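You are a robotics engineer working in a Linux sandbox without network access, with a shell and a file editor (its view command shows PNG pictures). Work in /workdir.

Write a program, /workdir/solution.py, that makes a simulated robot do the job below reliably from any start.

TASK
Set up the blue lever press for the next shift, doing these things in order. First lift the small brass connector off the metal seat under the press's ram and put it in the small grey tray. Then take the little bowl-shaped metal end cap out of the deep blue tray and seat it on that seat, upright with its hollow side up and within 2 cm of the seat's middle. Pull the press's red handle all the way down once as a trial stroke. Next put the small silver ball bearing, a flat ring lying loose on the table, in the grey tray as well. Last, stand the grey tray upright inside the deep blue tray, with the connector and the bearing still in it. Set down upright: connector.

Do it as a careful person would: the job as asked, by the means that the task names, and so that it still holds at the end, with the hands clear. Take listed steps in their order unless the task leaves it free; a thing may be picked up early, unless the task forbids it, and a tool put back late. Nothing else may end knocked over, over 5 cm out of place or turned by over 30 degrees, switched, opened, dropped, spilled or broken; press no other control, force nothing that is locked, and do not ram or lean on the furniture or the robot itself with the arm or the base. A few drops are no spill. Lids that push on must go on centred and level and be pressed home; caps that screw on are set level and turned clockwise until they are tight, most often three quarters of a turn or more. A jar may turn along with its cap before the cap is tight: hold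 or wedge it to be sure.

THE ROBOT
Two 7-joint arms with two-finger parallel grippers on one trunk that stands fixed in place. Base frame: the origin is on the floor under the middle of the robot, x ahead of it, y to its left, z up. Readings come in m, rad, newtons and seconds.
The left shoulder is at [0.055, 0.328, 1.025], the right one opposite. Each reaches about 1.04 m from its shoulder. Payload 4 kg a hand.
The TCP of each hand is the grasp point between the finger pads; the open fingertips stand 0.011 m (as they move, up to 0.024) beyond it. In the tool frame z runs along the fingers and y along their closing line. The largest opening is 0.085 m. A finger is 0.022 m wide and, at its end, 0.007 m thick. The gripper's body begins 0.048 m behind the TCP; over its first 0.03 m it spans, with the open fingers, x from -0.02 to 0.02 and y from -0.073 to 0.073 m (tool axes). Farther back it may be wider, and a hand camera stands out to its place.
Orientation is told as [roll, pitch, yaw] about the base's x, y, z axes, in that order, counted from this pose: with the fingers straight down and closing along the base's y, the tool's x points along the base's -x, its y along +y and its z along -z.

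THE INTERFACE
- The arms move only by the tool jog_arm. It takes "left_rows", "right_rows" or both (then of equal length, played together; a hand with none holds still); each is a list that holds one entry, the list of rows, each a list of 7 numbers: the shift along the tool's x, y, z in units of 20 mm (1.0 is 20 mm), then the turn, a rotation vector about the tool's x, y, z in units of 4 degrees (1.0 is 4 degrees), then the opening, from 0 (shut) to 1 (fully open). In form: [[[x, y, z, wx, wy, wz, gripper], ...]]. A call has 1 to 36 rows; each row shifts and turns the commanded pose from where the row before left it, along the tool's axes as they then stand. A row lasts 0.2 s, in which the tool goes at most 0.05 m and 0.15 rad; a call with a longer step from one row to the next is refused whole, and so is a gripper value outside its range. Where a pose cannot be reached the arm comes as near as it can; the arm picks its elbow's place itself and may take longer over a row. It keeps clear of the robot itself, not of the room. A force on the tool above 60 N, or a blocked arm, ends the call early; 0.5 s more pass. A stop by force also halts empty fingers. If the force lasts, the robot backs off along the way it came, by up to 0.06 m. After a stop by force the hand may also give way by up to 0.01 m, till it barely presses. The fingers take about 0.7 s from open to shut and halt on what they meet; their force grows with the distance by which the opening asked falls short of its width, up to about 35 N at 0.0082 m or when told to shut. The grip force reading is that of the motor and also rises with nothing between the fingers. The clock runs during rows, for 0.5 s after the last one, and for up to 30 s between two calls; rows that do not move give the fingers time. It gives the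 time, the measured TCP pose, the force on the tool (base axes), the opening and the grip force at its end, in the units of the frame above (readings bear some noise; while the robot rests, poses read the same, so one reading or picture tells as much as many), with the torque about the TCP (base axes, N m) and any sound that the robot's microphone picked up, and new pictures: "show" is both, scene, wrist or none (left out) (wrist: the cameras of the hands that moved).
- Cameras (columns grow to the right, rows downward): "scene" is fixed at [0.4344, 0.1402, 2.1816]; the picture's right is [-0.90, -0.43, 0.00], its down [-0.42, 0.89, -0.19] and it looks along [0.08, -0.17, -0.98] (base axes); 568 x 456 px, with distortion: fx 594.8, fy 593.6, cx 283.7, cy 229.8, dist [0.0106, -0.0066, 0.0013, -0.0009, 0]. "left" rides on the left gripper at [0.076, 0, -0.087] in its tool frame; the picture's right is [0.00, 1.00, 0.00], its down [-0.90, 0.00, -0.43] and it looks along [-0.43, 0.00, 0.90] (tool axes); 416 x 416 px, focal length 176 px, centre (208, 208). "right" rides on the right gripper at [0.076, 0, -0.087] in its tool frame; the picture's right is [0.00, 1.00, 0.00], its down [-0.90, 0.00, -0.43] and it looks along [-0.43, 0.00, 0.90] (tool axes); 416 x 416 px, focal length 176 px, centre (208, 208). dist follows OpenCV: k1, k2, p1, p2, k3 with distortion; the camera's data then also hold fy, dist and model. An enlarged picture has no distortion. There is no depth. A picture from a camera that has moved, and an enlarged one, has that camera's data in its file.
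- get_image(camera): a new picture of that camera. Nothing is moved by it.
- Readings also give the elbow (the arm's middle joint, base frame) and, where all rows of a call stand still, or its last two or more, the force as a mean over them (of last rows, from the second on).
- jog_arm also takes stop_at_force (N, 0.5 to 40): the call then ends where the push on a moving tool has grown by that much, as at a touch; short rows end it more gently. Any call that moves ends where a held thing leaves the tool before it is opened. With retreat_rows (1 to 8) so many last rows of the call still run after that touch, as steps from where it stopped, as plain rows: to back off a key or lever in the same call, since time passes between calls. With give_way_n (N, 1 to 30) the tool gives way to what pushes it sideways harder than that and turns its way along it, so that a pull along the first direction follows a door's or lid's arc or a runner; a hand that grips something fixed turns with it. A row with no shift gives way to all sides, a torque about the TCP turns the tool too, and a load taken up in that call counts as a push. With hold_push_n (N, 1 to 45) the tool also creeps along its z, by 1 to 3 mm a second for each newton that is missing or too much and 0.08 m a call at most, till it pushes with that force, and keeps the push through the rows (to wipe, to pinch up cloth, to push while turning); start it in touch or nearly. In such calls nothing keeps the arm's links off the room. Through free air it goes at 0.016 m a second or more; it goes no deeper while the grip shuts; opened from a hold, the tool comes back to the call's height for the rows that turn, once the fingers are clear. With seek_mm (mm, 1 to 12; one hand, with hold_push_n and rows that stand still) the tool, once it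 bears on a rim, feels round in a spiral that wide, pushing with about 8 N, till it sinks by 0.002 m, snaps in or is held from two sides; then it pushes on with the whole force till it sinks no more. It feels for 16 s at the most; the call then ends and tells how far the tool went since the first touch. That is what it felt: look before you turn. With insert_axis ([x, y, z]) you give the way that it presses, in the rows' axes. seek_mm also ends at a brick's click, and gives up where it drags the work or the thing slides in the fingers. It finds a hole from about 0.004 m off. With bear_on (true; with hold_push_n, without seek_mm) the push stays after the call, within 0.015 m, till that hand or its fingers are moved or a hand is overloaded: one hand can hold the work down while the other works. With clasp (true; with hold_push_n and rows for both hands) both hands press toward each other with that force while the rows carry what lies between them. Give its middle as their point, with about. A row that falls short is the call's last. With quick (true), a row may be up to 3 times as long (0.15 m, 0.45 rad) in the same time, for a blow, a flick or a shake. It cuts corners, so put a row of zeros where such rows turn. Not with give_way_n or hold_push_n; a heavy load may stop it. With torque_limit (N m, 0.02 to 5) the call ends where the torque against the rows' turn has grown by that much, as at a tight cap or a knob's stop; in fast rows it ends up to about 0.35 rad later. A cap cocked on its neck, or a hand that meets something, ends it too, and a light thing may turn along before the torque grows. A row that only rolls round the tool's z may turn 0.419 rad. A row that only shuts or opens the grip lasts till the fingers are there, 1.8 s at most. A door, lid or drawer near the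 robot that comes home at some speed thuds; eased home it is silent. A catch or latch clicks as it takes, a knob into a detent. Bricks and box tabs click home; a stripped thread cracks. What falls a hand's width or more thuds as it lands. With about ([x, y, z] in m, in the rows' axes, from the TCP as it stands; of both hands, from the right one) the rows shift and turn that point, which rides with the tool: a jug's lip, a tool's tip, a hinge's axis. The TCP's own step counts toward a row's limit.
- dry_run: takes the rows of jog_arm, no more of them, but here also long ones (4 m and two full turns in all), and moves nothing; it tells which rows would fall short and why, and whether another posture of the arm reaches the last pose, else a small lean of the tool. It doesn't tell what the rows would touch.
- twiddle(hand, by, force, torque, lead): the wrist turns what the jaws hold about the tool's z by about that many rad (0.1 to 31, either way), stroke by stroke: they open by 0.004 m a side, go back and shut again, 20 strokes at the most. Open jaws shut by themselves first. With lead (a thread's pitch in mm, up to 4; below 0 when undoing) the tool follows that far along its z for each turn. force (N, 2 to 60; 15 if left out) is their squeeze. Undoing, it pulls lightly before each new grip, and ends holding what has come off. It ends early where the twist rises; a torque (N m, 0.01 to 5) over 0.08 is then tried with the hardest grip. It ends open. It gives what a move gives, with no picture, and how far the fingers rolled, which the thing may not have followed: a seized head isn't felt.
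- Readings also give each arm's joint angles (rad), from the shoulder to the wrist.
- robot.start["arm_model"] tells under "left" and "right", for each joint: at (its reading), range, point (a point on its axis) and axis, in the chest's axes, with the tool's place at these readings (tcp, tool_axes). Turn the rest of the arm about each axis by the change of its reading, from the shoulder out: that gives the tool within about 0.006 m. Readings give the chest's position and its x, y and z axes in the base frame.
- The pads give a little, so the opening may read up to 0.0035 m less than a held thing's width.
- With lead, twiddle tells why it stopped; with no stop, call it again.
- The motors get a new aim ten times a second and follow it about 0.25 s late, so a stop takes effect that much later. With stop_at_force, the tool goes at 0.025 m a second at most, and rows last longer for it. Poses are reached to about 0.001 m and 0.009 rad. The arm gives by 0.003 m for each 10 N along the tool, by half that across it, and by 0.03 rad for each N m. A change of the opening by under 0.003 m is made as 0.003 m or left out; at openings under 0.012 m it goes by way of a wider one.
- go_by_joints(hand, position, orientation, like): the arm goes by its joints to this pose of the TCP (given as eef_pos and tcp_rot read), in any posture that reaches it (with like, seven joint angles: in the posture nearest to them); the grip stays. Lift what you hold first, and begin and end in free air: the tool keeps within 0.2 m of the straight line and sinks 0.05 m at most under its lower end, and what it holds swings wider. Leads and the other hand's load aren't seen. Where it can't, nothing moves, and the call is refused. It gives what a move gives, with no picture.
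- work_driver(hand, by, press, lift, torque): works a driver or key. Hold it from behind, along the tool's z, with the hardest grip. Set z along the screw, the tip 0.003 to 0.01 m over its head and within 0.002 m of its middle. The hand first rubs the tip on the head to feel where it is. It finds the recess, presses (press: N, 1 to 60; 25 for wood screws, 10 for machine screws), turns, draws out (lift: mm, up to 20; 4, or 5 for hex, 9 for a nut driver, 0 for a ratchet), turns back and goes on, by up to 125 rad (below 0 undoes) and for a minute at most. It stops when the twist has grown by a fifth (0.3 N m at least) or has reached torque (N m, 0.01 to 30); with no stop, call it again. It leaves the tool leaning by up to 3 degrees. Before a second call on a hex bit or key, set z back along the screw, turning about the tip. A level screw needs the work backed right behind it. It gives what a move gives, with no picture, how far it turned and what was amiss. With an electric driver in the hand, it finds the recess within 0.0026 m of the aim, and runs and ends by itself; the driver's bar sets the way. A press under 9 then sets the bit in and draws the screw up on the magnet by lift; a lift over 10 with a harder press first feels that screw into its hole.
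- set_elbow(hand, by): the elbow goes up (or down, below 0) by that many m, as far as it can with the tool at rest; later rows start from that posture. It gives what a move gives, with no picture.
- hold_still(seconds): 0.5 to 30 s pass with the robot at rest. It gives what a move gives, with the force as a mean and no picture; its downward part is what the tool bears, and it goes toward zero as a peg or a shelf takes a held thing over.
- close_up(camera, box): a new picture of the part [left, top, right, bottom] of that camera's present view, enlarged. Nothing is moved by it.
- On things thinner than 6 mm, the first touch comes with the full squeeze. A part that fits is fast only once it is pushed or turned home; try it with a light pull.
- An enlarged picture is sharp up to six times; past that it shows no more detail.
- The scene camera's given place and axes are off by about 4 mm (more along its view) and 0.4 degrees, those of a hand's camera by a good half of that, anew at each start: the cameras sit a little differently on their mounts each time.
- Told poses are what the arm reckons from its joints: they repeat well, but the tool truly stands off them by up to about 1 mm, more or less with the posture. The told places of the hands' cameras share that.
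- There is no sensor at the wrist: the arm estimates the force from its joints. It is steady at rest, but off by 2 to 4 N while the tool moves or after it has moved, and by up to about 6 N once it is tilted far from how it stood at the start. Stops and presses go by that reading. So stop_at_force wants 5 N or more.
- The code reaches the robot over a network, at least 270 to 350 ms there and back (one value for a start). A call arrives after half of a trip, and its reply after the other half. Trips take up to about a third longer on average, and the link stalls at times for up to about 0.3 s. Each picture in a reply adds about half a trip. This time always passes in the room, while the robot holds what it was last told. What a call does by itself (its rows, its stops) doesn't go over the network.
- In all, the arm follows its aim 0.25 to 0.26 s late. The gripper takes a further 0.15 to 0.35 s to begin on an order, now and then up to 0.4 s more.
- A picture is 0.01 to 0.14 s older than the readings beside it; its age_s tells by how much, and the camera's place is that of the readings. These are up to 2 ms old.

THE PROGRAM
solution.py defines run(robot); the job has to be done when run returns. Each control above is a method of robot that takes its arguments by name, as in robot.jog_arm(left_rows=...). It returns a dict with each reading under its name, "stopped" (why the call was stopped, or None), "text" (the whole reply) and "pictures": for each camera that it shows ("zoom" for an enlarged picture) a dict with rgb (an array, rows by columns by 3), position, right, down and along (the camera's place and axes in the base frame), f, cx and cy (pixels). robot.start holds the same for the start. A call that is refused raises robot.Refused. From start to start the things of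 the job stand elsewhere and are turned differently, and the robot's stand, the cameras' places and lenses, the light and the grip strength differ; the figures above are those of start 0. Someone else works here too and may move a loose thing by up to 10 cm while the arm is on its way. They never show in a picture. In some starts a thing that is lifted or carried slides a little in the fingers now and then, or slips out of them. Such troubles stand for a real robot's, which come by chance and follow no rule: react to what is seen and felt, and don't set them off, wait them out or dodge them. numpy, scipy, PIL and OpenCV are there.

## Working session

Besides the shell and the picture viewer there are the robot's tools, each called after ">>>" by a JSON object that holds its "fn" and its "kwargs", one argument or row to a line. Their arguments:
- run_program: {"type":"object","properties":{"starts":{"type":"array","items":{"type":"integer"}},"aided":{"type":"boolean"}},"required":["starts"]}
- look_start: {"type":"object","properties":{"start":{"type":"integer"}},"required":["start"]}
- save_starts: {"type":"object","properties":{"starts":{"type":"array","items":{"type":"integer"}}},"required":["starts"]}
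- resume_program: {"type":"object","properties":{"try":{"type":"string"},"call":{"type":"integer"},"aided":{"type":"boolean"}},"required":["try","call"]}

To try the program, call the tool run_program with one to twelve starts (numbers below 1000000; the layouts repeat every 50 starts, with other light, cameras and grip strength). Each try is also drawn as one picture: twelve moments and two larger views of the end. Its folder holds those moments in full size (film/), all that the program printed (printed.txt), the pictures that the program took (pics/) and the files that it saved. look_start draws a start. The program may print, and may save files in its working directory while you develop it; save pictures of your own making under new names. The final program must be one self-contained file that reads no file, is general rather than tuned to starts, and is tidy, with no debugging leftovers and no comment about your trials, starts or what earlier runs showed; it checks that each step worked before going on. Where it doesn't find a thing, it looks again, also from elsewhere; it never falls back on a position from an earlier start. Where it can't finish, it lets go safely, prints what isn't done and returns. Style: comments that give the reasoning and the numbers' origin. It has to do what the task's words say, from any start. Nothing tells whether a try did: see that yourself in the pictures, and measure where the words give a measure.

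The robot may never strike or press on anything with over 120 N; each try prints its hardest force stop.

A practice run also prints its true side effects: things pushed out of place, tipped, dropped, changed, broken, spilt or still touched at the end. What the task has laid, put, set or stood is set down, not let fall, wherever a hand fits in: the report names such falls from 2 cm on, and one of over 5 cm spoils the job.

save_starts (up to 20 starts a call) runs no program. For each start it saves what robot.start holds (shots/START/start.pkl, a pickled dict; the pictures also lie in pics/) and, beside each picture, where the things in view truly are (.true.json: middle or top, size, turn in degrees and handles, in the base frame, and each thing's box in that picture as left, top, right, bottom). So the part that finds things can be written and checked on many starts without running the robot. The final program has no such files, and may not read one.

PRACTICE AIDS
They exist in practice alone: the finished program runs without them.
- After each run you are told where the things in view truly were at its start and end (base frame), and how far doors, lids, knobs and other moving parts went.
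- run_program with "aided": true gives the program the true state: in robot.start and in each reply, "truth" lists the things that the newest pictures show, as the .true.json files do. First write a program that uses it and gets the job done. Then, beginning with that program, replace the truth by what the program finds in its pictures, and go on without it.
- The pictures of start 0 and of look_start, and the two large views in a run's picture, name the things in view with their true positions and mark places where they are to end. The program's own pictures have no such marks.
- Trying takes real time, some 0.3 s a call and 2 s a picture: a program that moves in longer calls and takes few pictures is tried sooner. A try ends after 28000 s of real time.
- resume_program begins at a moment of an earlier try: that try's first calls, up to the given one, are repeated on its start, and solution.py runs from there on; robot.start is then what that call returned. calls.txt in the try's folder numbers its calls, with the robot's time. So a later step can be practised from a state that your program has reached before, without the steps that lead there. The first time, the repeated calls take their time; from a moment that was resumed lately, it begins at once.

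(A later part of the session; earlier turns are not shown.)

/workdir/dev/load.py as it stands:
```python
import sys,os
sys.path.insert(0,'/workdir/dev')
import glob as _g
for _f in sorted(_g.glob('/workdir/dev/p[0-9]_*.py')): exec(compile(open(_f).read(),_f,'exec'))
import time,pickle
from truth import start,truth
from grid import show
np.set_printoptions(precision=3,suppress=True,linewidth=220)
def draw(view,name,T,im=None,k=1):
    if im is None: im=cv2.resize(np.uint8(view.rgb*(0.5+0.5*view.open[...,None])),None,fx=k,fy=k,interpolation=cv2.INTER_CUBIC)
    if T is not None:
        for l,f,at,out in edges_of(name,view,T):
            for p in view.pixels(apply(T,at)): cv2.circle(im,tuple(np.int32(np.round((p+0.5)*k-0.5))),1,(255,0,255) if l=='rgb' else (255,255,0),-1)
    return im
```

```bash
cd /workdir; cat dev/p4_plan.py
```

```text
# ---------------------------------------------------------------------------
# Planning.  A leg takes a thing up with one grip and sets it down elsewhere.
# The ram leaves room only for a leaning hand and the deep tray only for an
# upright one, so a thing may need a stop on the table between two legs.
# ---------------------------------------------------------------------------
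Grip = namedtuple("Grip", "tool bite cost")   # tool: the hand's pose in the thing's axes
# approach and retreat are the empty hand's corners, carry those from the lift to the set-down.
Leg = namedtuple("Leg", "hand grip joints approach carry retreat cost final")

# What the jaws may take: its width, the openings with which it is approached and let go, and the
# heights between which the pads bear on it.
Bite = namedtuple("Bite", "width wide loose low top")
BITES = {
    "connector": Bite(0.011, 0.032, 0.024, 0.012, 0.036),    # the barb, above the hexagon
    "cap": Bite(0.036, 0.056, 0.046, 0.007, 0.016),          # the cup, above the flange
    "bearing": Bite(0.022, 0.042, 0.032, 0.001, 0.005),      # low down, or a pad may ride up over it
    "grey": Bite(0.017, 0.036, 0.025, 0.033, 0.045),         # the lip of a wall
    "upturned flange": Bite(0.047, 0.064, 0.064, 0.008, 0.016),
    "lying barb": Bite(0.011, 0.026, 0.024, 0.0015, 0.013),
    "lying hexagon": Bite(0.023, 0.036, 0.034, 0.004, 0.016),
    "lying length": Bite(0.0375, 0.052, 0.048, 0.0015, 0.016),
}
LOOK_GAP = 0.04      # the last look is taken this far before a grip or a set-down
TIGHT_ROOM = 0.003   # least gap at a grip or a set-down; the grey tray in the blue one leaves 4.5 mm
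CARRY_ROOM = 0.025
SPINS = standing(np.radians(np.arange(0, 360, 10))[:, None] * UP)


def pad_points(width):
    tip = tip_reach(width)
    return grid(np.linspace(-PAD_HALF, PAD_HALF, 23), [0.0], np.linspace(tip - PAD_LONG, tip, 38))


def level_grips(kind, frames=SPINS[:1], extra_cost=0.0):
    """Grips that close along a frame's y and put the middle of what the pads cover on its z axis."""
    bite, grips = BITES[kind], []
    for lean, camera_up in itertools.product(np.radians([0, 10, 20, 30, 40, 45, 50, 55, 60, 65]), (False, True)):
        R = leaning(0.0, lean, camera_up)
        face = pad_points(bite.width) @ R.T
        rise = bite.low - face[:, 2].min() - (0.5 * PAD_HALF * np.sin(lean) if kind == "grey" else 0.0)
        tool = pose(R, [-face[face[:, 2] + rise < bite.top, 0].mean(), 0.0, rise])
        # An upright hand bites best, and a camera under a leaning hand sees things too flatly.
        cost = 0.6 * lean if camera_up else 1.2 * lean + 5 * max(0.0, lean - 0.4)
        cost += extra_cost + 4 * lean * (kind == "bearing")   # so flat a thing gets only a leaning pad's corner
        grips += [Grip(frame @ tool, bite, cost) for frame in frames]
    return grips


def grips_on(name, fallen=False):
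    if name == "grey":
        x, y = TRAY_HALF[name] - TRAY_RIM / 2
        return level_grips(name, standing([(-x, 0, np.pi / 2), (-x, 0, -np.pi / 2), (0, -y, 0), (0, -y, np.pi)]))
    if name == "bearing":   # with a short bite too, for when it lies against something
        return level_grips(name) + level_grips(name, standing([(-0.006, 0, 0)]), 1.5)[:8]
    if not fallen:
        return level_grips(name)
    floor = np.linalg.inv(FALLEN[name])
    if name == "cap":
        return level_grips("upturned flange", [floor])
    # Only a grip from the barb's tip can stand the connector up.  The others fetch it out of a tight spot.
    grips = (level_grips("lying hexagon", floor @ standing([(-0.012, 0, 0)]), 1.0)
             + level_grips("lying length", floor @ standing([(-0.001, 0, np.pi / 2), (-0.001, 0, -np.pi / 2)]), 2.0))
    for grip in level_grips("lying barb", floor @ standing([(0, 0, np.pi)])):
        spare = apply(grip.tool, pad_points(grip.bite.width))[:, 2].min() - BITES[name].low
        grips.append(grip._replace(tool=shifted(grip.tool, -spare * floor[:3, 0] / floor[2, 0])))
    return grips


def alike(name, poses):
    """All the poses in which a thing looks the same."""
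    return (poses.reshape(-1, 1, 4, 4) @ (SPINS[::18] if name in TRAY_HALF else SPINS)).reshape(-1, 4, 4)


def riders(bench, name):
    """The thing and whatever lies in it."""
    if name not in TRAY_HALF or name not in bench.things:
        return [name]
    return [name] + [n for n in bench.things if n not in (name, "blue") and lies_in(bench, n, name)]


def lies_in(bench, name, tray):
    local = apply(np.linalg.inv(bench.things[tray]), bench.things[name][:3, 3])
    return bool(np.all(np.abs(local[:2]) < TRAY_HALF[tray] - TRAY_RIM + 0.005) and local[2] > 0)


def in_press(bench, tools):
    local = (tools[..., :2, 3] - bench.press[:2, 3]) @ bench.press[:2, :2]
    return np.all(np.abs(local) < PLATE_HALF, -1, keepdims=True)


def backed_off(bench, tools, by):
    """Poses on the way out: straight up, but in the press 1 cm up and then back along the fingers."""
    first = min(by, 0.01)
    return shifted(tools, first * UP + (by - first) * np.where(in_press(bench, tools), -tools[..., :3, 2], UP))


def way_out(bench, tool, width, load, room, least):
    """Corners from a grip or a set-down to the nearest pose that has this much room, or None."""
    reaches = np.array([r for r in np.arange(0.01, 0.22, 0.01)])
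    poses = np.array([backed_off(bench, tool, r) for r in reaches])
    gaps = bench.room(poses, width, load)
    free = np.flatnonzero((gaps >= room) & (reaches > least - 1e-6))
    return [poses[0], poses[free[0]]] if len(free) and gaps[:free[0] + 1].min() >= TIGHT_ROOM else None


def way_across(bench, A, B, width, load):
    """The lowest clear corners between two poses: straight, over the trays, or round the press's front."""
    top = max(A[2, 3], B[2, 3])
    middle = pose(turn(rotvec_of(B[:3, :3] @ A[:3, :3].T) / 2) @ A[:3, :3], (A[:3, 3] + B[:3, 3]) / 2)
    for aside, extra in itertools.product((0.0, 0.08, 0.16), (None, 0.0, 0.04, 0.08, 0.12)):
        corners = [shifted(middle, -aside * bench.press[:3, 0])]
        if extra is not None:
            corners = [shifted(T, (top + extra - T[2, 3]) * UP) for T in (A, corners[0], B)]
        path = through([A, *corners, B], 0.02, 0.15)
        if all(bench.room(part, width, load).min() >= CARRY_ROOM - 0.004 for part in (path[::4], path)):
            return corners
    return None


def best_posture(rig, hand, path, bench, joints=None):
    """The joint angles from which the arm best follows a path, and a cost; None if it cannot."""
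    arm = rig.arms[hand]
    starts = arm.postures(path[0]) if joints is None else joints[None]
    least = JOINT_SLACK if joints is None else min(JOINT_SLACK, arm.slack(joints) / 2)
    if not len(starts) or arm.stretch(path).max() > 0.985:
        return None
    q, good = arm.track(starts, path)
    slack = arm.slack(q).min(1)
    good &= slack > least
    if not good.any():
        return None
    q, slack = q[good], slack[good]
    room = rig.arm_room(hand, q[:, ::2].reshape(-1, 7), bench).reshape(len(q), -1).min(1)
    # Joints that race mean a nearly straight wrist or shoulder, where the prediction is poor.
    racing = np.abs(np.diff(q, axis=1)).max((1, 2))
    cost = (ramp(slack, 0.45, JOINT_SLACK) + ramp(room, 0.06, 0.01) + 2 * ramp(racing, 0.2, 0.5)
            + 0.04 * np.abs(q[:, 0] - rig.joints(hand)).sum(1) + np.where((room < 0.01) | (racing > 0.5), np.inf, 0))
    return (q[cost.argmin(), 0], cost.min()) if np.isfinite(cost.min()) else None


def end_costs(rig, bench, name, things, grip, width, load):
    """For each hand, the cost of holding a thing at each of these poses; infinite where it cannot."""
    tools = things @ grip.tool
    stretch = {hand: arm.stretch(tools) for hand, arm in rig.arms.items()}
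    costs = {hand: np.where((s > 0.3) & (s < 0.97), ramp(s, 0.85, 0.97) + ramp(s, 0.5, 0.3), np.inf)
             for hand, s in stretch.items()}
    near = np.isfinite(np.minimum(*costs.values())) & (np.abs(tools[:, 2, 1]) < 0.1) & (tools[:, 2, 2] < -0.3)
    shared = np.full(len(tools), np.inf)
    if near.any():
        room = bench.room(tools[near], width, load)
        # Fingers may come near the floor, but not under the thing's lowest point.
        lowest = apply(things[near], thing_cloud(name))[..., 2].min(1)
        room[apply(tools[near], hand_cloud(width)[0])[..., 2].min(1) < lowest + 0.0005] = 0.0
        sight = bench.sight(apply(backed_off(bench, tools[near], LOOK_GAP), CAMERA_AT), things[near, :3, 3])
        shared[near] = np.where(room < TIGHT_ROOM, np.inf, 2 * ramp(room, 0.014, 0.0) + ramp(sight, 0.012, 0.0))
    return {hand: cost + shared for hand, cost in costs.items()}


def plan_leg(rig, bench, name, goals, goal_costs, held=None, patience=40):
    """The best leg to one of the goal poses, or None.  held: (hand, grip) if the thing is in a hand."""
    grips = [held[1]] if held else grips_on(name, not upright(bench.things[name]))
    clear = bench.without(*riders(bench, name))
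    around = bench if name == "grey" else clear
    sources = alike(name, bench.things[name])
    options = []
    for grip in grips:
        load = apply(np.linalg.inv(grip.tool), thing_cloud(name))
        if held:
            sources = (rig.aim[held[0]] @ np.linalg.inv(grip.tool))[None]
            takes = {held[0]: np.zeros(1)}
        else:
            takes = end_costs(rig, around, name, sources, grip, grip.bite.wide, None)
        if not any(np.isfinite(cost).any() for cost in takes.values()):
            continue
        puts = end_costs(rig, clear, name, goals, grip, grip.bite.loose, load)
        for hand, take in takes.items():
            # The first joint turns the hand for free as it sweeps from one place to the other.
            def twist(poses):
                out = poses[:, :2, 3] - rig.arms[hand].shoulder[:2]
                return np.arctan2(poses[:, 1, 1], poses[:, 0, 1]) - np.arctan2(out[:, 1], out[:, 0])

            turning = np.abs(wrap(twist(goals @ grip.tool) - twist(sources @ grip.tool)[:, None]))
            cost = grip.cost + take[:, None] + puts[hand] + goal_costs + 0.3 * turning
            # Each further choice with the same hand and grip counts for less, so that others get their turn.
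            for rank in range(8):
                i, j = np.unravel_index(cost.argmin(), cost.shape)
                if np.isfinite(cost[i, j]):
                    options.append((cost[i, j], hand, grip, load, sources[i], goals[j]))
                cost[i] += 0.1
                cost[:, j] += 0.1
                cost[i, j] = np.inf

    # A thing that touches a wall is eased off it as it is lifted.
    asides = np.concatenate([np.zeros((1, 3)), circle(0.006, 0.0, 16)])
    gaps = clear.distance(apply(sources[0], thing_cloud(name)) + asides[:, None] + 0.01 * UP, False).min(1)
    aside = asides[np.minimum(gaps, 0.005).argmax()]
    best = None
    for cost, hand, grip, load, source, goal in sorted(options, key=lambda option: option[0])[:patience]:
        if best and cost > best.cost - 0.5:
            break
        take, put, (width, wide, loose) = source @ grip.tool, goal @ grip.tool, grip.bite[:3]
        approach = [] if held else way_out(around, take, wide, None, SWING_ROOM + 0.01, 0.10)
        lift = way_out(clear, shifted(take, aside), width, load, CARRY_ROOM, 0.01 if held else LOOK_GAP)
        lower = way_out(clear, put, width, load, CARRY_ROOM, LOOK_GAP)
        retreat = way_out(clear.having(name, goal) if name == "grey" else clear, put, loose, None, SWING_ROOM + 0.01, 0.10)
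        if approach is None or not (lift and lower and retreat):
            continue
        across = way_across(clear, lift[-1], lower[-1], width, load)
        if across is None:
            continue
        approach, carry = [*approach[::-1], take], [*lift, *across, *lower[::-1], put]
        posture = best_posture(rig, hand, through(approach + carry + retreat, 0.04, 0.15), clear,
                               rig.joints(hand) if held else None)
        if posture and (best is None or cost + posture[1] < best.cost):
            best = Leg(hand, grip, posture[0], approach, carry, retreat, cost + posture[1], True)
    return best


def resting_places(rig, bench, name):
    """Free spots on the table, the roomiest and handiest first; each as the poses that fit there."""
    clear = bench.without(*riders(bench, name))
    outline = thing_cloud(name)
    size = np.linalg.norm(outline[:, :2], axis=1).min()
    local = grid(*(np.arange(a, b, 0.02) for a, b in TABLE_SPAN.T), [TABLE_Z])
    spots = apply(bench.press, local)
    room = clear.distance(spots, False) - size
    far = np.array([np.linalg.norm((spots - arm.shoulder)[:, :2], axis=1) for arm in rig.arms.values()])
    cost = (2 * ramp(room, 0.10, 0.02) + ramp(np.abs(far - 0.6), 0.04, 0.15).sum(0)
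            + np.linalg.norm(spots - bench.things[name][:3, 3], axis=1) + ~bench.on_table(spots, size + 0.08)
            + np.where(bench.on_table(spots, size + 0.02) & (room > 0.02), 0.0, np.inf))
    # The cap waits near the press; the tray keeps out of the hand's way to it.
    to_press = np.linalg.norm(local[:, :2], axis=1)
    cost += 3 * ramp(to_press, 0.35, 0.2) if name == "grey" else to_press
    while np.isfinite(cost.min()):
        spot = spots[cost.argmin()]
        poses = pose(bench.press[:3, :3], spot) @ SPINS
        edge = apply(poses, outline)
        fits = bench.on_table(edge, 0.015).all(1) & (clear.distance(edge, False).min(1) > 0.02)
        cost[np.linalg.norm(spots - spot, axis=1) < (0.05 if fits.any() else 0.01)] = np.inf
        if fits.any():
            yield poses[fits]


def plan_transfer(rig, bench, name, held=None, must_stop=False):
    """The next leg: to the goal if that can be done well, else to a place from which it can."""
    if name == "grey" and lies_in(bench, "cap", "blue"):   # it will be out by the time the tray goes in
        bench = bench.without("cap")
    fallen = not upright(bench.things[name])
    goals = goals_for(bench, name) if not fallen else righting_goals(rig, bench, name)
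    best = None if must_stop else plan_leg(rig, bench, name, *goals, held)
    stop_cost = 3.0   # a second grip is worth it only where the direct leg is cramped
    for count, stops in enumerate(itertools.islice(resting_places(rig, bench, name), 25)):
        if best and (count >= 3 or best.cost < stop_cost + 1.5 or fallen):
            break
        for stops in (stops[k::3] @ FALLEN[name] for k in range(3)) if fallen else [stops]:
            first = plan_leg(rig, bench, name, stops, 0.0, held, 12)
            there = first and bench.without(*riders(bench, name)).having(name, first.carry[-1] @ np.linalg.inv(first.grip.tool))
            second = first and plan_leg(rig, there, name, *goals, None, 12)
            if second and (best is None or stop_cost + max(first.cost, second.cost) < best.cost):
                best = first._replace(cost=stop_cost + max(first.cost, second.cost), final=False)
    return best and best._replace(final=best.final and not fallen)


def goals_for(bench, name):
    """The poses in which a thing may end, and a cost for each."""
    if name == "cap":
        return alike(name, shifted(bench.press, SEAT_Z * UP)), 0.0
    if name == "grey":
        # Off the middle, to leave room at one end for the finger outside the wall.
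        return alike(name, bench.things["blue"]) @ pose(p=[0.0227, 0, TRAY_FLOOR]), 0.0
    # The connector keeps off the tray's ends, where a finger will come in to carry the tray.
    x = np.linspace(-0.024, 0.024, 5) if name == "connector" else np.linspace(-0.045, 0.045, 5)
    spots = grid(x, [-0.022, 0.0, 0.022], [TRAY_FLOOR])
    goals = alike(name, bench.things["grey"] @ pose(p=spots))
    return goals, np.repeat(10 * np.linalg.norm(spots[:, :2], axis=1) * (name == "connector"), len(SPINS))


def righting_goals(rig, bench, name):
    """Where a fallen part is set on its foot again, and a cost for each pose."""
    if name == "connector":
        return np.concatenate([SPINS[:0], *itertools.islice(resting_places(rig, bench, name), 4)]), 0.0
    # One grip cannot turn the cap over by more than 130 degrees.  So it is stood on its flange's
    # edge, well past its balance at 75 degrees, and sinks flat as the fingers open.  This is
    # done at the front of the press's plate, where the hand has room to hang over the edge.
    tilts, flange = np.radians([50, 55, 60]), PART_SHAPE["cap"][0][0]
    on_edge = pose(turn(np.outer(tilts, [0, -1, 0])), np.outer(flange * np.sin(tilts), UP))
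    spots = bench.press @ pose(p=grid([-0.05], [-0.10, -0.07, 0.07, 0.10], [PLATE_Z]))
    goals = alike(name, spots)[:, None] @ on_edge
    return goals.reshape(-1, 4, 4), np.tile(6 * (tilts - tilts[0]), len(goals))


def plan_peek(rig, bench, point):
    """The hand and joint angles from which a hand's camera best sees a point."""
    turns = np.concatenate([SPINS @ pose(leaning(0.0, lean, True)) for lean in np.radians([0, 25, 45, 60])])
    tools = np.concatenate([pose(p=point) @ turns @ pose(p=-CAMERA_AT - far * CAMERA_ALONG) for far in (0.26, 0.34)])
    eyes = apply(tools, CAMERA_AT)
    cost = (3 * ramp(bench.sight(eyes, point), 0.04, 0.0) + 2 * np.linalg.norm(eyes - point, axis=1)
            - unit(eyes - point)[:, 2] + np.where(bench.room(tools, MAX_OPENING) > 0.055, 0.0, np.inf))
    options = [(cost[i] + ramp(stretch, 0.85, 0.97) + 0.1 * np.linalg.norm(rig.tool(hand)[:3, 3] - point), hand, i)
               for hand, arm in rig.arms.items() for i, stretch in enumerate(arm.stretch(tools))
               if 0.4 < stretch < 0.97 and np.isfinite(cost[i])]
    best = None
    for cost, hand, i in sorted(options)[:40]:
        posture = best_posture(rig, hand, tools[[i, i]], bench)
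        if posture and (best is None or cost + posture[1] < best[0]):
            best = (cost + posture[1], hand, posture[0])
    if best is None:
        raise Setback("no place to look from was found")
    return best[1:]


GRIP_REACH = 0.285   # where the handle is held, along the lever


def stroke_poses(press, fingers, follow, flip, angles):
    """Tool poses on the handle.  The fingers' direction turns by a share of the lever's turn."""
    z = turn(np.outer(follow * (LEVER_REST - angles), [0, 1, 0])) @ fingers
    along = np.column_stack([-np.sin(angles), np.zeros(len(angles)), np.cos(angles)])
    y = flip * unit(np.cross(z, along))
    return press @ pose(np.stack([np.cross(y, z), y, z], -1), PIVOT + GRIP_REACH * along - 0.006 * z)


def plan_stroke(rig, bench, hands=HANDS):
    """The cost, the hand, its joints before the handle and stroke_poses' settings; None if there is no way.

    The hand comes from the side as far as it can: a finger then lies on top of the
    handle and presses it down, so the stroke does not depend on friction.
    """
    bench = bench.but(lever=None)
    angles = LEVER_REST + np.linspace(0, LEVER_SWEEP + 0.06, 16)
    lever = np.column_stack([-np.sin(angles), np.zeros(len(angles)), np.cos(angles)]) @ bench.press[:3, :3].T
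    options = []
    for hand, side, dip, follow, flip in itertools.product(hands, np.radians([-75, -60, -45, -30, 30, 45, 60, 75]),
                                                           np.radians([-15, 0, 15, 30]), (0.0, 0.3), (1, -1)):
        style = (turn(side * UP) @ [np.cos(dip), 0, -np.sin(dip)], follow, flip)
        arc = stroke_poses(bench.press, *style, angles)
        # Held too aslant, the handle's end would foul the fingers' links.
        slant = np.abs((arc[:, :3, 2] * lever).sum(1)).max()
        path = np.concatenate([through([arc[0] @ pose(p=-0.10 * UP), arc[0]]), arc[1:]])
        stretch = rig.arms[hand].stretch(path).max()
        if slant < 0.65 and stretch < 0.97:
            options.append((2 * np.cos(side) + slant + ramp(stretch, 0.85, 0.97), hand, style, path))
    best = None
    for cost, hand, style, path in sorted(options, key=lambda option: option[0]):
        if best and cost > best[0] - 0.2:
            break
        if bench.room(path[-1:], 2 * HANDLE_RADIUS)[0] > 0.02 and bench.room(path[:-8], MAX_OPENING).min() > CARRY_ROOM:
            posture = best_posture(rig, hand, path, bench)
            if posture and (best is None or cost + posture[1] < best[0]):
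                best = (cost + posture[1], hand, posture[0], style)
    return best


FORK = 0.029   # an opening that clears the ram by 3.5 mm a side and overlaps the cap's top by as much


def plan_stripping(rig, bench):
    """The stroke's plan, and for the other hand its joints, its waiting pose and its pose over the cap.

    The ram is a tight fit in the cap and would take it up along with it.  So the other
    hand's fingertips straddle the ram, 1 mm over the cap, while the ram is drawn out.
    """
    down = bench.without("cap").but(lever=LEVER_REST + LEVER_SWEEP)
    tips = np.array([[x, 0, tip_reach(FORK)] for x in (-PAD_HALF, PAD_HALF)])
    forks = []
    for lean, camera_up in itertools.product(np.radians([50, 55, 60, 65, 70, 75]), (True, False)):
        R = leaning(0.0, lean, camera_up)
        lowest = min(tips @ R.T, key=lambda tip: tip[2])
        forks.append(bench.press @ SPINS @ pose(R, (SEAT_Z + height_of("cap") + 0.001) * UP - lowest))
    forks = np.concatenate(forks)
    forks = forks[down.room(forks, FORK) > TIGHT_ROOM]
    waits = backed_off(bench, forks, 0.07)
    room = down.room(waits, FORK)
    options = [(2 * ramp(room[i], 0.035, 0.01) + ramp(stretch, 0.85, 0.97) + (forks[i, 2, 0] < 0), hand, i)
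               for hand, arm in rig.arms.items() for i, stretch in enumerate(arm.stretch(forks))
               if 0.3 < stretch < 0.975 and room[i] > 0.01]
    alone = {hand: plan_stroke(rig, bench, [hand]) for hand in HANDS}
    best = None
    for cost, hand, i in sorted(option for option in options if alone[TWIN[option[1]]])[:60]:
        if best and cost + alone[TWIN[hand]][0] > best[0] - 0.5:
            continue
        path = through([waits[i], backed_off(bench, forks[i], 0.01), forks[i]])
        posture = best_posture(rig, hand, path, down)
        if posture:
            q = rig.arms[hand].track(posture[0][None], path)[0][0]
            both = np.concatenate([rig.as_guest(hand, q[0]), rig.as_guest(hand, q[-1])])
            stroke = plan_stroke(rig, bench.but(guest=both), [TWIN[hand]])
            if stroke and (best is None or cost + posture[1] + stroke[0] < best[0]):
                best = (cost + posture[1] + stroke[0], stroke, (q[0], forks[i]))
    return best and best[1:]


HANGING_Z = RAM_Z - 0.011   # the foot of a cap that is stuck on the raised ram


def hangs(bench, name):
    return name == "cap" and bench.things[name][2, 3] > (SEAT_Z + HANGING_Z) / 2


def plan_unhanging(rig, bench):
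    """A leg that draws the cap down off the ram and puts it back on the seat, or None."""
    clear, (_, wide, loose, _, _) = bench.without("cap"), BITES["cap"]
    seats, rise = goals_for(bench, "cap")[0], (HANGING_Z - SEAT_Z) * UP
    options = []
    for grip in grips_on("cap"):
        high, low = (end_costs(rig, clear, "cap", shifted(seats, by), grip, wide, None) for by in (rise, 0.0))
        options += [(grip.cost + high[hand][i] + low[hand][i], hand, grip, seat @ grip.tool)
                    for hand in HANDS for i, seat in enumerate(seats) if np.isfinite(high[hand][i] + low[hand][i])]
    for cost, hand, grip, put in sorted(options, key=lambda option: option[0])[:60]:
        take = shifted(put, rise)
        approach = way_out(clear, take, wide, None, SWING_ROOM + 0.01, 0.10)
        retreat = way_out(clear, put, loose, None, SWING_ROOM + 0.01, 0.10)
        if approach and retreat:
            approach = [*approach[::-1], take]
            carry = [shifted(take, -0.02 * UP), backed_off(bench, put, LOOK_GAP), backed_off(bench, put, 0.01), put]
            posture = best_posture(rig, hand, through(approach + carry + retreat, 0.04, 0.15), clear)
            if posture:
                return Leg(hand, grip, posture[0], approach, carry, retreat, cost, True)
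    return None
```

```bash
cd /workdir; cat dev/p5_job.py
```

```text
# ---------------------------------------------------------------------------
# The job.  It keeps a record of where everything is, always does the first
# step that the record shows to be open, and corrects the record by looking.
# ---------------------------------------------------------------------------
STEPS = {"connector": "the connector stands in the grey tray", "cap": "the cap is on the seat",
         "stroke": "the trial stroke is made", "bearing": "the bearing is in the grey tray",
         "grey": "the grey tray stands in the blue one"}
HOME = {"connector": "grey", "bearing": "grey", "grey": "blue", "cap": "seat"}
# The least score at which a fit counts as the thing.
SURE = {"press": 0.4, "seat": 0.25, "blue": 0.38, "grey": 0.32, "cap": 0.28, "bearing": 0.28, "connector": 0.3}
MOVED_BY = 0.12        # someone may move a thing by 10 cm
CAP_CENTRED = 0.0015   # the ram, 22 mm thick, has to pass into the cap's hollow of 26 mm
CAP_SEATED = 0.012     # the 2 cm that are asked, less what the scene camera may be off


class Job:
    def __init__(self, robot):
        self.rig = Rig(robot)
        self.eyes = Eyes(self.rig)
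        self.bench = None
        self.held = None        # (name, hand, grip) while something is carried
        self.doubted = {"cap", "bearing"}   # things to be looked for before the next plan
        self.fell = set()       # things that slipped and have not been set down by hand since
        self.seatings = 0       # how often the cap has been put on the seat
        self.pressed = False    # the ram has been down since the cap was last seen
        self.stroked = self.tray_handy = self.tray_shifted = False

    # ----- looking ---------------------------------------------------------
    def seat(self):
        return self.bench.press[:3, 3] + SEAT_Z * UP

    def record(self, name, T):
        """Notes a new pose; what lies in a tray has gone along with it."""
        if name in TRAY_HALF and name in self.bench.things:
            change = T @ np.linalg.inv(self.bench.things[name])
            for rider in riders(self.bench, name)[1:]:
                self.record(rider, change @ self.bench.things[rider])
        # A round part is given the press's turn, so that grips square to the press are among those tried.
        round_part = name in PART_SHAPE and upright(T)
        self.bench.things[name] = pose(self.bench.press[:3, :3], T[:3, 3]) if round_part else T

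    def around(self, name):
        """The bench without this thing, and without the parts whose places are in doubt."""
        return self.bench.without(*riders(self.bench, name), *self.doubted.intersection(PART_SHAPE))

    def fit(self, view, name, spots, share=1.0):
        """Looks for a thing resting at any of these spots, and records it if it scores this share of SURE."""
        clear = self.around(name)
        spots = np.column_stack([spots[:, :2], clear.level(spots[:, :2])])
        fits = []
        for part in (spots[spots[:, 2] < PLATE_Z], spots[spots[:, 2] >= PLATE_Z]):
            if len(part):
                fits.append(find_thing(view.down_to(part[:, 2].max() + height_of(name), clear), name, part))
        T, score, _ = max(fits, key=lambda fit: fit[1])
        if score < share * SURE[name]:
            return False
        if name in TRAY_HALF and name in self.bench.things:   # its two ends look alike
            T = max(alike(name, T), key=lambda same: same[:3, 0] @ self.bench.things[name][:3, 0])
        self.record(name, T)
        return True

    def view(self, camera, centre=None, radius=0.0):
        view = self.eyes.view(camera, centre, radius)
        if self.held:
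            name, hand, grip = self.held
            view.hide(apply(self.rig.tool(hand) @ np.linalg.inv(grip.tool), thing_cloud(name)), 0.002)
        return view

    def see(self, camera, name, reach):
        """Whether a thing is seen within reach of its place on record."""
        middle = middle_of(name, self.bench.things[name])
        view = self.view(camera, middle, reach + radius_of(name) + 0.008)
        return self.fit(view, name, disc(middle, reach, SEARCH[name][0]))

    def see_seat(self, hand, reach):
        """Whether a near look shows the seat; the press's place is then corrected by it."""
        press = self.bench.press
        view = self.view(hand, self.seat(), reach + 0.05).down_to(SEAT_Z + SEAT_RIM, self.bench)
        T, score, _ = search(view, "seat", disc(press[:3, 3], reach, SEARCH["seat"][0]), [pose(press[:3, :3])])
        if score >= SURE["seat"]:
            self.bench.press = T
        return score >= SURE["seat"]

    def peek(self, point):
        hand, joints = plan_peek(self.rig, self.bench, point)
        self.rig.go(hand, joints, self.bench)
        self.rig.grip(hand, MAX_OPENING)
        return hand

    def park(self):
        for hand in sorted(HANDS, key=lambda hand: -self.rig.tool(hand)[2, 3]):   # the upper hand first
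            self.rig.park(hand, self.bench)

    def hunt(self, name, near=None):
        """Searches the whole table, with the scene camera first and a hand's where that cannot see."""
        self.park()
        clear = self.around(name)
        spots = apply(clear.press, grid(*(np.arange(a, b, SEARCH[name][0]) for a, b in TABLE_SPAN.T), [0.0]))
        spots[:, 2] = clear.level(spots[:, :2])
        whole = self.view("scene")
        if name in PART_SHAPE:   # too small to be sure of in the whole picture
            spots = spots[clear.distance(spots + 0.006 * UP, False) > 0.005]
        elif self.fit(whole, name, spots):
            return
        near = spots.mean(0) if near is None else near
        from_above = whole.down_to(TABLE_Z + 0.02, clear).shows(spots) & (name in PART_SHAPE)
        unseen = np.ones(len(spots), bool)
        for _ in range(24):
            spot = spots[(np.linalg.norm(spots - near, axis=1) + 0.4 * ~from_above + 9 * ~unseen).argmin()]
            apart = np.linalg.norm(spots - spot, axis=1)
            if from_above[apart.argmin()]:
                self.park()
                camera, view = "scene", self.view("scene", spot, 0.16)
                from_above &= apart > 0.14
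            else:
                camera = self.peek(spot)
                view = self.view(camera)
                unseen &= apart > 0.04
            # A likely match in the wide picture has to be borne out by an enlarged one.
            if self.fit(view, name, spots[apart < 0.2], 0.8 if name in PART_SHAPE else 1.0) and self.see(camera, name, 0.02):
                return
            unseen &= ~(view.down_to(TABLE_Z + 0.02, clear).shows(spots, 0.015) & (apart < 0.2))
            if not unseen.any():
                break
        raise Setback(f"the {name} was not found")

    def check_trays(self):
        """Looks with the scene camera whether a tray has been moved, and then puts its record right."""
        whole, moved = self.view("scene"), False
        for name in [n for n in TRAY_HALF if not (self.held and self.held[0] == n)]:
            before = self.bench.things[name]
            clear = self.bench.without(*riders(self.bench, name))
            T, score, seen = polish(whole.down_to(before[2, 3] + height_of(name), clear), name, before, 0.004)
            if seen > 0.5 and (score < SURE[name] or np.linalg.norm(T[:3, 3] - before[:3, 3]) > 0.014):
                moved |= self.fit(whole, name, disc(before[:3, 3], MOVED_BY, SEARCH[name][0]))
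        if moved:
            raise Setback("a tray has been moved")

    def survey(self):
        for hand in HANDS:   # this leads away from the table, so it needs no knowledge of it
            self.rig.swing(hand, [self.rig.parked[hand]])
        press, score, _ = find_press(self.view("scene"))
        if score < SURE["press"]:
            raise Setback("the press was not found")
        self.bench = Bench(press)
        for name in TRAY_HALF:
            self.hunt(name)
        # The scene camera may be 15 mm off, but alike for all things: the seat tells by how much.
        hand = self.peek(self.seat())
        if not self.see_seat(hand, 0.03):
            raise Setback("the seat was not seen")
        shift = self.bench.press[:3, 3] - press[:3, 3]
        self.eyes.scene_shift += shift
        self.bench.things = {name: shifted(T, shift) for name, T in self.bench.things.items()}
        self.record("connector", pose(p=self.seat()))
        if not self.see(hand, "connector", 0.03):
            self.doubted.add("connector")

    def find(self, name):
        """Makes sure of where a thing is now."""
        things = self.bench.things
        if name == "cap" and self.pressed:   # it is on the seat, or else stuck on the ram
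            hand = self.peek(self.seat())
            self.see_seat(hand, 0.008)
            if not self.see(hand, name, CAP_SEATED):
                self.record(name, shifted(self.bench.press, HANGING_Z * UP))
            self.pressed = False
        elif name not in things:
            self.hunt(name, things["blue"][:3, 3] if name == "cap" else None)
        elif not self.see("scene", name, 0.015):
            self.hunt(name, things[name][:3, 3])

    def follow(self, hand, name):
        """Looks at a thing from the hand.  Returns the small correction to its pose on record."""
        if name == "seat":   # it is fixed, so if it is hidden now the last look still holds
            before = self.seat()
            self.see_seat(hand, 0.008)
            return pose(p=self.seat() - before)
        before = self.bench.things[name]
        if not (self.see(hand, name, 0.015) or self.see(hand, name, MOVED_BY)):
            self.doubted.add(name)
            raise Setback(f"the {name} is not where it was")
        change = self.bench.things[name] @ np.linalg.inv(before)
        outline = apply(before, thing_cloud(name))
        if np.linalg.norm(apply(change, outline) - outline, axis=1).max() > 0.015:
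            raise Setback(f"the {name} has been moved")
        return change

    def in_hand(self):
        """The grip as the hand's camera sees it, since the thing may have slid between the fingers."""
        name, hand, grip = self.held
        tool = self.rig.tool(hand)
        guess = tool @ np.linalg.inv(grip.tool)
        view = self.eyes.view(hand, guess[:3, 3], radius_of(name) + 0.012)
        T, score, _ = search(view, name, disc(guess[:3, 3], 0.010, SEARCH[name][0]), [pose(guess[:3, :3])])
        # Its size in the picture tells how far along the line of sight it is.
        sight = T[:3, 3] + height_of(name) * UP - view.origin
        T, score, _ = max((polish(view, name, shifted(T, sight * drop / -sight[2]), 0.0)
                           for drop in np.arange(-0.002, 0.0071, 0.001)), key=lambda fit: fit[1])
        return np.linalg.inv(T) @ tool if score > SURE[name] else grip.tool

    def done(self, step):
        if step == "stroke":
            return self.stroked
        T = self.bench.things.get(step)
        if T is None or not upright(T) or step in self.fell or (self.held and self.held[0] == step):
            return False
        if step == "cap":   # the ram's mouth centres what three careful tries could not
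            return np.linalg.norm(T[:3, 3] - self.seat()) < (
                CAP_SEATED if self.stroked else CAP_CENTRED * (1 + 2 * (self.seatings >= 3)))
        return lies_in(self.bench, step, HOME[step])

    # ----- handling --------------------------------------------------------
    def holds(self, hand, width):
        # The pads give, so the opening reads up to 3.5 mm less than the thing's width.
        return -0.0045 < self.rig.opening(hand) - width < 0.003

    def take(self, name, leg):
        rig, hand, tool, bite = self.rig, leg.hand, leg.approach[-1], leg.grip.bite
        landmark = "seat" if hangs(self.bench, name) else name
        rig.grip(hand, max(bite.wide, 0.05))   # wide enough for the camera to see past the fingers
        rig.go(hand, leg.joints, self.bench)
        self.check_trays()
        for gap in (LOOK_GAP, 0.0):
            tool = self.follow(hand, landmark) @ tool
            around = self.bench if name == "grey" else self.bench.without(name)
            if around.room(tool[None], bite.wide)[0] < TIGHT_ROOM / 2:
                raise Setback(f"the grip on the {name} is too cramped")
            if gap:
                rig.grip(hand, bite.wide)
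                rig.move(hand, backed_off(self.bench, tool, gap), step=0.012)
        if rig.blocked(hand, backed_off(self.bench, tool, 0.01), 8, 0.005) or rig.blocked(hand, tool, 8, 0.003):
            self.doubted.add(name)
            raise Setback(f"the fingers met something on the way to the {name}")
        rig.grip(hand, 0.0)
        if not self.holds(hand, bite.width):
            self.doubted.add(name)
            raise Setback(f"the grip on the {name} missed")
        self.held = (name, hand, leg.grip)
        rig.move(hand, shifted(rig.aim[hand], leg.carry[0][:3, 3] - leg.approach[-1][:3, 3]), step=0.003)

    def put(self, name, leg):
        rig, hand, tool, bite = self.rig, leg.hand, leg.carry[-1], leg.grip.bite
        goal = tool @ np.linalg.inv(leg.grip.tool)
        rig.move(hand, *leg.carry[1:-2], step=0.015)
        self.check_trays()
        if leg.final:
            goal = self.follow(hand, HOME[name]) @ goal
        tool = goal @ (self.in_hand() if leg.final and name in ("cap", "grey") else leg.grip.tool)
        above = backed_off(self.bench, tool, 0.01)
        if in_press(self.bench, tool):
            rig.move(hand, above, step=0.008)
        else:
            rig.move(hand, shifted(above, (rig.aim[hand][2, 3] - above[2, 3]) * UP))
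        # The force reading wanders by a few newtons, so a touch counts only when it comes twice.
        for goal_now, step in ((above, 0.005), (shifted(tool, -0.003 * UP), 0.0015)):
            if rig.feel(hand, goal_now, 6, step) and (rig.aim[hand][2, 3] < tool[2, 3] + 0.001
                                                       or rig.feel(hand, goal_now, 6, 0.0015)):
                break
        if rig.tool(hand)[2, 3] > tool[2, 3] + 0.012:
            raise Setback(f"something is in the way of the {name}")
        if not self.holds(hand, bite.width):
            raise Setback(f"the {name} slipped")
        rig.grip(hand, bite.loose)
        self.held = None
        self.fell.discard(name)
        self.seatings += name == "cap" and leg.final
        self.record(name, goal)
        self.doubted.update(riders(self.bench, name))
        drift = rig.aim[hand][:3, 3] - leg.carry[-1][:3, 3]
        rig.move(hand, *[shifted(T, drift) for T in leg.retreat], step=0.012)
        rig.grip(hand, 0.07)   # so that the camera sees past the fingers
        if name == "cap" and leg.final:
            self.follow(hand, "seat")
        self.doubted -= {n for n in riders(self.bench, name) if self.see(hand, n, 0.025)}

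    def withdraw(self):
        """After a setback: notes whether the load is lost, and brings the hands out into the open."""
        rig = self.rig
        if self.held and not self.holds(self.held[1], self.held[2].bite.width):
            name, hand, grip = self.held
            self.record(name, standing(place_of(rig.tool(hand) @ np.linalg.inv(grip.tool)), TABLE_Z))
            self.doubted.update(riders(self.bench, name))
            self.fell.add(name)
            self.held = None
        for hand in HANDS:
            rig.aim[hand] = rig.tool(hand)
            if self.held and self.held[1] == hand:
                continue
            if rig.asked[hand] == 0.0:
                rig.grip(hand, rig.opening(hand) + 0.01)
            poses = np.array([backed_off(self.bench, rig.aim[hand], by) for by in np.arange(0, 0.2, 0.01)])
            free = np.flatnonzero(self.bench.room(poses, rig.asked[hand]) > SWING_ROOM)
            if len(free) and free[0]:
                rig.move(hand, poses[1], poses[free[0]], step=0.012)

    def stroke(self):
        """Pulls the handle down to its stop and leads it back."""
        rig, bench = self.rig, self.bench
        stroke, fork = plan_stripping(rig, bench) or (plan_stroke(rig, bench), None)
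        if stroke is None:
            raise Setback("no way to pull the handle was found")
        hand, joints, style = stroke[1:]
        helper = TWIN[hand]

        def arc(*degrees):
            return stroke_poses(bench.press, *style, LEVER_REST + np.radians(np.arange(*degrees)))

        def swept():
            x, _, z = apply(np.linalg.inv(bench.press) @ rig.tool(hand), 0.006 * UP) - PIVOT
            return np.degrees(np.arctan2(-x, z) - LEVER_REST)

        if fork:
            rig.grip(helper, 0.07)
            rig.go(helper, fork[0], bench)
            waiting, over = rig.aim[helper], self.follow(helper, "seat") @ fork[1]
            self.follow(helper, "cap")
            rig.grip(helper, FORK)
            bench = bench.but(guest=rig.as_guest(helper, rig.joints(helper)))
        rig.grip(hand, MAX_OPENING)
        rig.go(hand, joints, bench)
        rig.move(hand, arc(0, 1)[0], step=0.012)
        try:
            rig.grip(hand, 0.0)
            if not self.holds(hand, 2 * HANDLE_RADIUS):
                raise Setback("the grip on the handle missed")
            self.pressed = True
            self.doubted.add("cap")
            # The ram reaches the cap at about 70 degrees; from there the hand feels for the stop.
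            if not rig.play(hand, arc(2, 69, 2)):
                for _ in range(3):   # friction in the cap may feel like the stop
                    rig.play(hand, arc(swept() + 0.5, 84, 0.5), stop_at_force=18)
                    if swept() > np.degrees(LEVER_SWEEP) - 0.4:
                        break
            self.stroked = swept() > 70 and self.holds(hand, 2 * HANDLE_RADIUS)
            if fork:
                rig.move(helper, backed_off(bench, over, 0.01), step=0.008)
                rig.feel(helper, over, 6, 0.002)
        finally:
            # The lever is sprung: it is led back up, not let fly, and slowly while the ram leaves the cap.
            if self.holds(hand, 2 * HANDLE_RADIUS):
                back = arc(0, max(swept(), 0.1), 0.5)[::-1]
                rig.play(hand, np.concatenate([back[:20], back[20::5], back[-1:]]))
            rig.grip(hand, MAX_OPENING)
            rig.move(hand, rig.aim[hand] @ pose(p=-0.10 * UP), step=0.012)
        if fork:
            rig.move(helper, backed_off(bench, over, 0.01), waiting, step=0.008)
        rig.park(hand, bench)
        if not self.stroked:
            raise Setback("the handle did not go all the way down")

    # ----- deciding --------------------------------------------------------
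    def next_leg(self, step):
        """The thing that has to be moved next for this step, and the leg for it (None if there is none)."""
        rig, bench = self.rig, self.bench
        if self.held:   # it is set down on the table if it is not its turn, or its place has to be searched for
            name = self.held[0]
            return name, plan_transfer(rig, bench, name, self.held[1:], name != step or HOME[name] in self.doubted)
        if hangs(bench, step):
            return step, plan_unhanging(rig, bench)
        if not self.tray_handy:   # if the grey tray needs a stop on its way, it makes that leg while it is empty
            leg = plan_transfer(rig, bench, "grey")
            if leg and not leg.final:
                return "grey", leg
            self.tray_handy = True
        leg = plan_transfer(rig, bench, step)
        if leg is None and HOME[step] == "grey" and not self.tray_shifted:   # it may do with the tray elsewhere
            self.tray_shifted = True
            return "grey", plan_transfer(rig, bench, "grey", must_stop=True)
        return step, leg

    def open_steps(self):
        return [step for step in STEPS if self.bench is None or not self.done(step)]

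    def advance(self):
        """Does one piece of the first open step.  Returns whether there was any."""
        if self.bench is None or "connector" not in self.bench.things:
            self.survey()
        for name in [n for n in (*TRAY_HALF, *PART_SHAPE) if n in self.doubted and not self.held]:
            self.find(name)
            self.doubted.discard(name)
        steps = self.open_steps()
        if not steps:
            return False
        if steps[0] == "stroke" and not self.held:
            self.stroke()
            return True
        name, leg = self.next_leg(steps[0])
        if leg is None:
            self.doubted.add(name)
            self.fell.discard(name)   # if it fell into its place and cannot be taken again, it stays there
            raise Setback(f"no way to move the {name} was found")
        if not self.held:
            self.take(name, leg)
        self.put(name, leg)
        self.tray_shifted &= name == "grey"
        return True

    def work(self):
        """Goes on until a last look at everything, with the hands away, shows the job done."""
        setbacks, upset, checked = Counter(), False, False
        for _ in range(60):
            try:
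                if upset:
                    upset = False
                    self.withdraw()
                if self.advance():
                    checked = False
                elif checked:
                    return
                else:
                    self.park()
                    self.doubted.update(HOME)
                    checked = True
            except (Setback, self.rig.robot.Refused) as why:
                print(f"{why}; looking again")
                upset = self.bench is not None
                setbacks[str(why)] += 1
                if setbacks[str(why)] > 3:
                    return

    def leave(self):
        """Sets down whatever is still held, and takes the hands away."""
        self.withdraw()
        if self.held:
            name, hand, grip = self.held
            self.rig.feel(hand, shifted(self.rig.aim[hand], -0.3 * UP), 6, 0.004)
            self.rig.grip(hand, grip.bite.loose)
            self.held = None
            self.withdraw()
        self.park()


def run(robot):
    job = Job(robot)
    job.work()
    missing = [STEPS[step] for step in STEPS if step in job.open_steps() or step in job.doubted]
    try:
        if job.bench:
            job.leave()
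    except (Setback, robot.Refused) as why:
        print(f"the hands could not be taken away: {why}")
    print("Not done, or not confirmed: " + "; ".join(missing) if missing else "The press is set up.")
```

```bash
cd /workdir; cat dev/x_debug.py dev/refit.py dev/ed.py dev/logs.py
```

```text
# ======================= development hooks (not part of the final file) =======================
import pickle, time, traceback
np.set_printoptions(precision=4, suppress=True, linewidth=200)
_D = dict(truth={}, n=0, t=0, cam='', t0=time.time())
_NAMES = {'hose connector': 'connector', 'end cap': 'cap', 'ball bearing': 'bearing', 'ball bearing tray': 'grey',
          'end cap tray': 'blue', 'lever press nest': 'seat', 'lever press handle': 'handle'}
class _Spy:
    def __init__(s, r): s.r = r; s.start = r.start; s.Refused = r.Refused; s.note(r.start)
    def note(s, out):
        _D['t'] = out.get('t', _D['t'])
        if out.get('pictures'):
            _D['truth'] = {_NAMES[t['name']]: t for t in out.get('truth') or [] if t['name'] in _NAMES}
    def __getattr__(s, k):
        def f(**kw):
            out = getattr(s.r, k)(**kw); s.note(out); _D['n'] += 1
            if 'camera' in kw: _D['cam'] = kw['camera'] + ('z' if 'box' in kw else '')
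            else:
                h = kw.get('hand') or ('left' if 'left_rows' in kw else 'right')
                extra = [l for l in out['text'].split('\n') if not l.startswith(('t:', 'left_', 'right_', 'chest')) and 'allow a turn' not in l and l.strip()]
                if extra or 'stop_at_force' in kw:
                    print('   #%d t%.0f %s %s' % (_D['n'], _D['t'], k, h), out[h + '_eef_pos'], 'F', out[h + '_contact_force'], 'op', out[h + '_opening'], ' '.join(extra)[:150])
            return out
        return f
_search = search
_LOG = []
def search(view, name, spots, turns, tries=4):
    T, sc, seen = _search(view, name, spots, turns, tries)
    t = _D['truth'].get('seat' if name == 'press' else name); e = ''
    if t and T is not None:
        p = np.array(t.get('centre', t.get('top')))
        e = 'err %5.1f %5.1f' % tuple((T[:2, 3] - p[:2]) * 1e3)
        if name in TRAY_HALF: e += ' yaw %.1f' % np.degrees(wrap(place_of(T)[2] - np.radians(t['yaw']), np.pi))
        if t.get('tilt'): e += ' TILT %s' % t['tilt']
        if not upright(T): e += ' (fallen model)'
        if 'foot_top_z' in t: e += ' dz %.0f' % ((T[2, 3] - t['foot_top_z'][0]) * 1e3)
    if T is not None and (upright(T) or sc * (0.55 if name == 'cap' else 1) > 0.26): print('   #%d t%.0f see %-9s %-6s s%.2f v%.2f' % (_D['n'], _D['t'], name, _D['cam'], sc, seen), None if T is None else T[:3, 3], e)
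    v = copy.copy(view); v.layers = {}; v.rgb = cv2.imencode('.png', np.uint8(view.rgb))[1]; v.open = cv2.imencode('.png', view.open)[1]
    if upright(turns[0]): _LOG.append(dict(n=_D['n'], cam=_D['cam'], name=name, view=v.__dict__, T=T, score=sc, seen=seen, truth=_D['truth'],
                     centre=spots.mean(0) if len(spots) else None, nspots=len(spots)))
    return T, sc, seen
def _wrap(cls, name):
    g = getattr(cls, name)
    def f(self, *a, **k):
        d = ''
        if a and isinstance(a[-1], Leg):
            L = a[-1]; R = L.grip.tool
            d = '%s %s lean %.0f%s cost %.1f final %s' % (a[0], L.hand, np.degrees(np.arccos(min(1, -R[2, 2]))), 'u' if R[2, 0] > 1e-3 else 'd', L.cost, L.final)
        elif a: d = str(a[0])
        print('#%d t%.0f [%.0fs] %s %s' % (_D['n'], _D['t'], time.time() - _D['t0'], name, d))
        return g(self, *a, **k)
    setattr(cls, name, f)
for _n in ('take', 'put', 'stroke', 'hunt', 'peek', 'withdraw', 'find'): _wrap(Job, _n)
_grip = Rig.grip
def _g(self, hand, width):
    o = _grip(self, hand, width)
    if width == 0: print('   #%d shut: %.4f' % (_D['n'], o), self.force(hand))
    return o
Rig.grip = _g
_einit = Eyes.__init__
def _e(self, rig): _einit(self, rig); print('mount', self.mount)
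Eyes.__init__ = _e
_ih = Job.in_hand
def _i(self):
    g = _ih(self); name, hand, grip = self.held; T = self.rig.tool(hand) @ np.linalg.inv(g); t = _D['truth'].get(name)
    print('   in hand: slid', (np.linalg.inv(self.rig.tool(hand) @ np.linalg.inv(grip.tool)) @ T)[:3, 3] * 1e3,
          t and 'err %s tilt %s' % ((T[:3, 3] - [*t['centre'][:2], t['foot_top_z'][0]]) * 1e3, t['tilt']))
    return g
Job.in_hand = _i
import os
_adv = Job.advance
def _a(self):
    st = {k: v for k, v in vars(self).items() if k not in ('rig', 'eyes', 'bench', 'held')}
    st['_bench'] = self.bench and dict(vars(self.bench)); st['_held'] = self.held and (self.held[0], self.held[1], (self.held[2].tool, tuple(self.held[2].bite), self.held[2].cost))
    st['_rig'] = dict(asked=self.rig.asked, aim=self.rig.aim); st['_eyes'] = dict(mount=self.eyes.mount, scene_shift=self.eyes.scene_shift)
    pickle.dump(st, open('state_%03d.pkl' % _D['n'], 'wb'))
    return _adv(self)
Job.advance = _a
_jinit = Job.__init__
def _j(self, robot):
    if 'arm_model' in robot.start and robot.start['t'] < 1:
        pickle.dump({k: v for k, v in robot.start.items() if k != 'truth'}, open('first.pkl', 'wb'))
        return _jinit(self, robot)
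    run_dir, n = open('/workdir/dev/resume.txt').read().split()[:2]
    now = robot.start; robot.start = pickle.load(open('/workdir/runs/%s/first.pkl' % run_dir, 'rb'))
    pickle.dump(robot.start, open('first.pkl', 'wb'))
    st = pickle.load(open('/workdir/runs/%s/state_%03d.pkl' % (run_dir, int(n)), 'rb')); _D['n'] = int(n)
    self.rig = Rig(robot); self.eyes = Eyes.__new__(Eyes); self.eyes.rig = self.rig
    self.eyes.first = {c: View(p) for c, p in robot.start['pictures'].items()}; self.eyes.first_tool = {h: self.rig.tool(h) for h in HANDS}
    vars(self.eyes).update(st.pop('_eyes')); vars(self.rig).update(st.pop('_rig'))
    self.rig.state = robot.hold_still(seconds=0.5)
    self.bench = Bench(None); vars(self.bench).update(st.pop('_bench')); h = st.pop('_held')
    self.held = h and (h[0], h[1], Grip(h[2][0], Bite(*h[2][1]), h[2][2])); vars(self).update(st)
    if os.path.exists('/workdir/dev/hook.py'): exec(open('/workdir/dev/hook.py').read(), globals(), {'job': self})
Job.__init__ = _j
_run = run
def run(robot):
    try: _run(_Spy(robot))
    except Exception: print(traceback.format_exc())
    finally: pickle.dump(_LOG, open('log.pkl', 'wb'))
    print('END #%d t%.0f [%.0fs]' % (_D['n'], _D['t'], time.time() - _D['t0']))
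from logs import *
import load
def refit(e,reach=0.015,name=None):
    name=name or e['name']; v=vw(e); t=e['truth'][name]; c=np.array([*t['centre'][:2],t['foot_top_z'][0]])
    t0=time.time(); T,sc,seen=load.find_thing(v,name,disc(c+[0.003,-0.002,0],reach,SEARCH[name][0]))
    if T is None: print(e['run'],e['n'],name,'none'); return dict(e,T=None)
    print(e['run'],e['n'],name,e['cam'],'s%.2f (was %.2f) v%.2f'%(sc,e['score'],seen),'err',np.round((T[:2,3]-c[:2])*1e3,1),'%.1fs'%(time.time()-t0))
    return dict(e,T=T,score=sc)
if __name__=='__main__':
    L=rd(sys.argv[1]); ns=set(map(int,sys.argv[2:])); out=[]
    for e in L:
        if e['n'] in ns and e['T'] is not None: ns.discard(e['n']); out.append(tile(refit(e),380))
    show(out,5)
def sub(f,a,b,n=1):
    s=open(f).read(); assert s.count(a)>=1,(f,a); 
    if n==1: assert s.count(a)==1,(f,a,s.count(a))
    open(f,'w').write(s.replace(a,b))
def between(f,a,b,new):
    s=open(f).read(); i=s.index(a); j=s.index(b,i) if b else len(s); open(f,'w').write(s[:i]+new+s[j:])
from load import *
import glob
def rd(run):
    L=pickle.load(open(glob.glob(f'/workdir/runs/{run}*/log.pkl')[0],'rb'))
    for e in L: e['run']=run
    return L
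def vw(e):
    v=View.__new__(View); v.__dict__.update(e['view']); v.rgb=np.float32(cv2.imdecode(v.rgb,1)); v.open=cv2.imdecode(v.open,0); v.layers={}; return v
def tile(e,size=400,T='own',marks=True):
    v=vw(e); k=size/v.rgb.shape[0]; im=draw(v,e['name'],(e['T'] if isinstance(T,str) else T) if marks else None,k=k)
    cv2.putText(im,'%s #%d %s %.2f'%(e['run'],e['n'],e['name'],e['score']),(4,16),0,0.5,(255,255,255),3);cv2.putText(im,'%s #%d %s %.2f'%(e['run'],e['n'],e['name'],e['score']),(4,16),0,0.5,(0,0,0),1); return im
if __name__=='__main__':
    L=rd(sys.argv[1]); ns=set(map(int,sys.argv[2:]))
    show([tile(e) for e in L if e['n'] in ns and e['T'] is not None],4)
```

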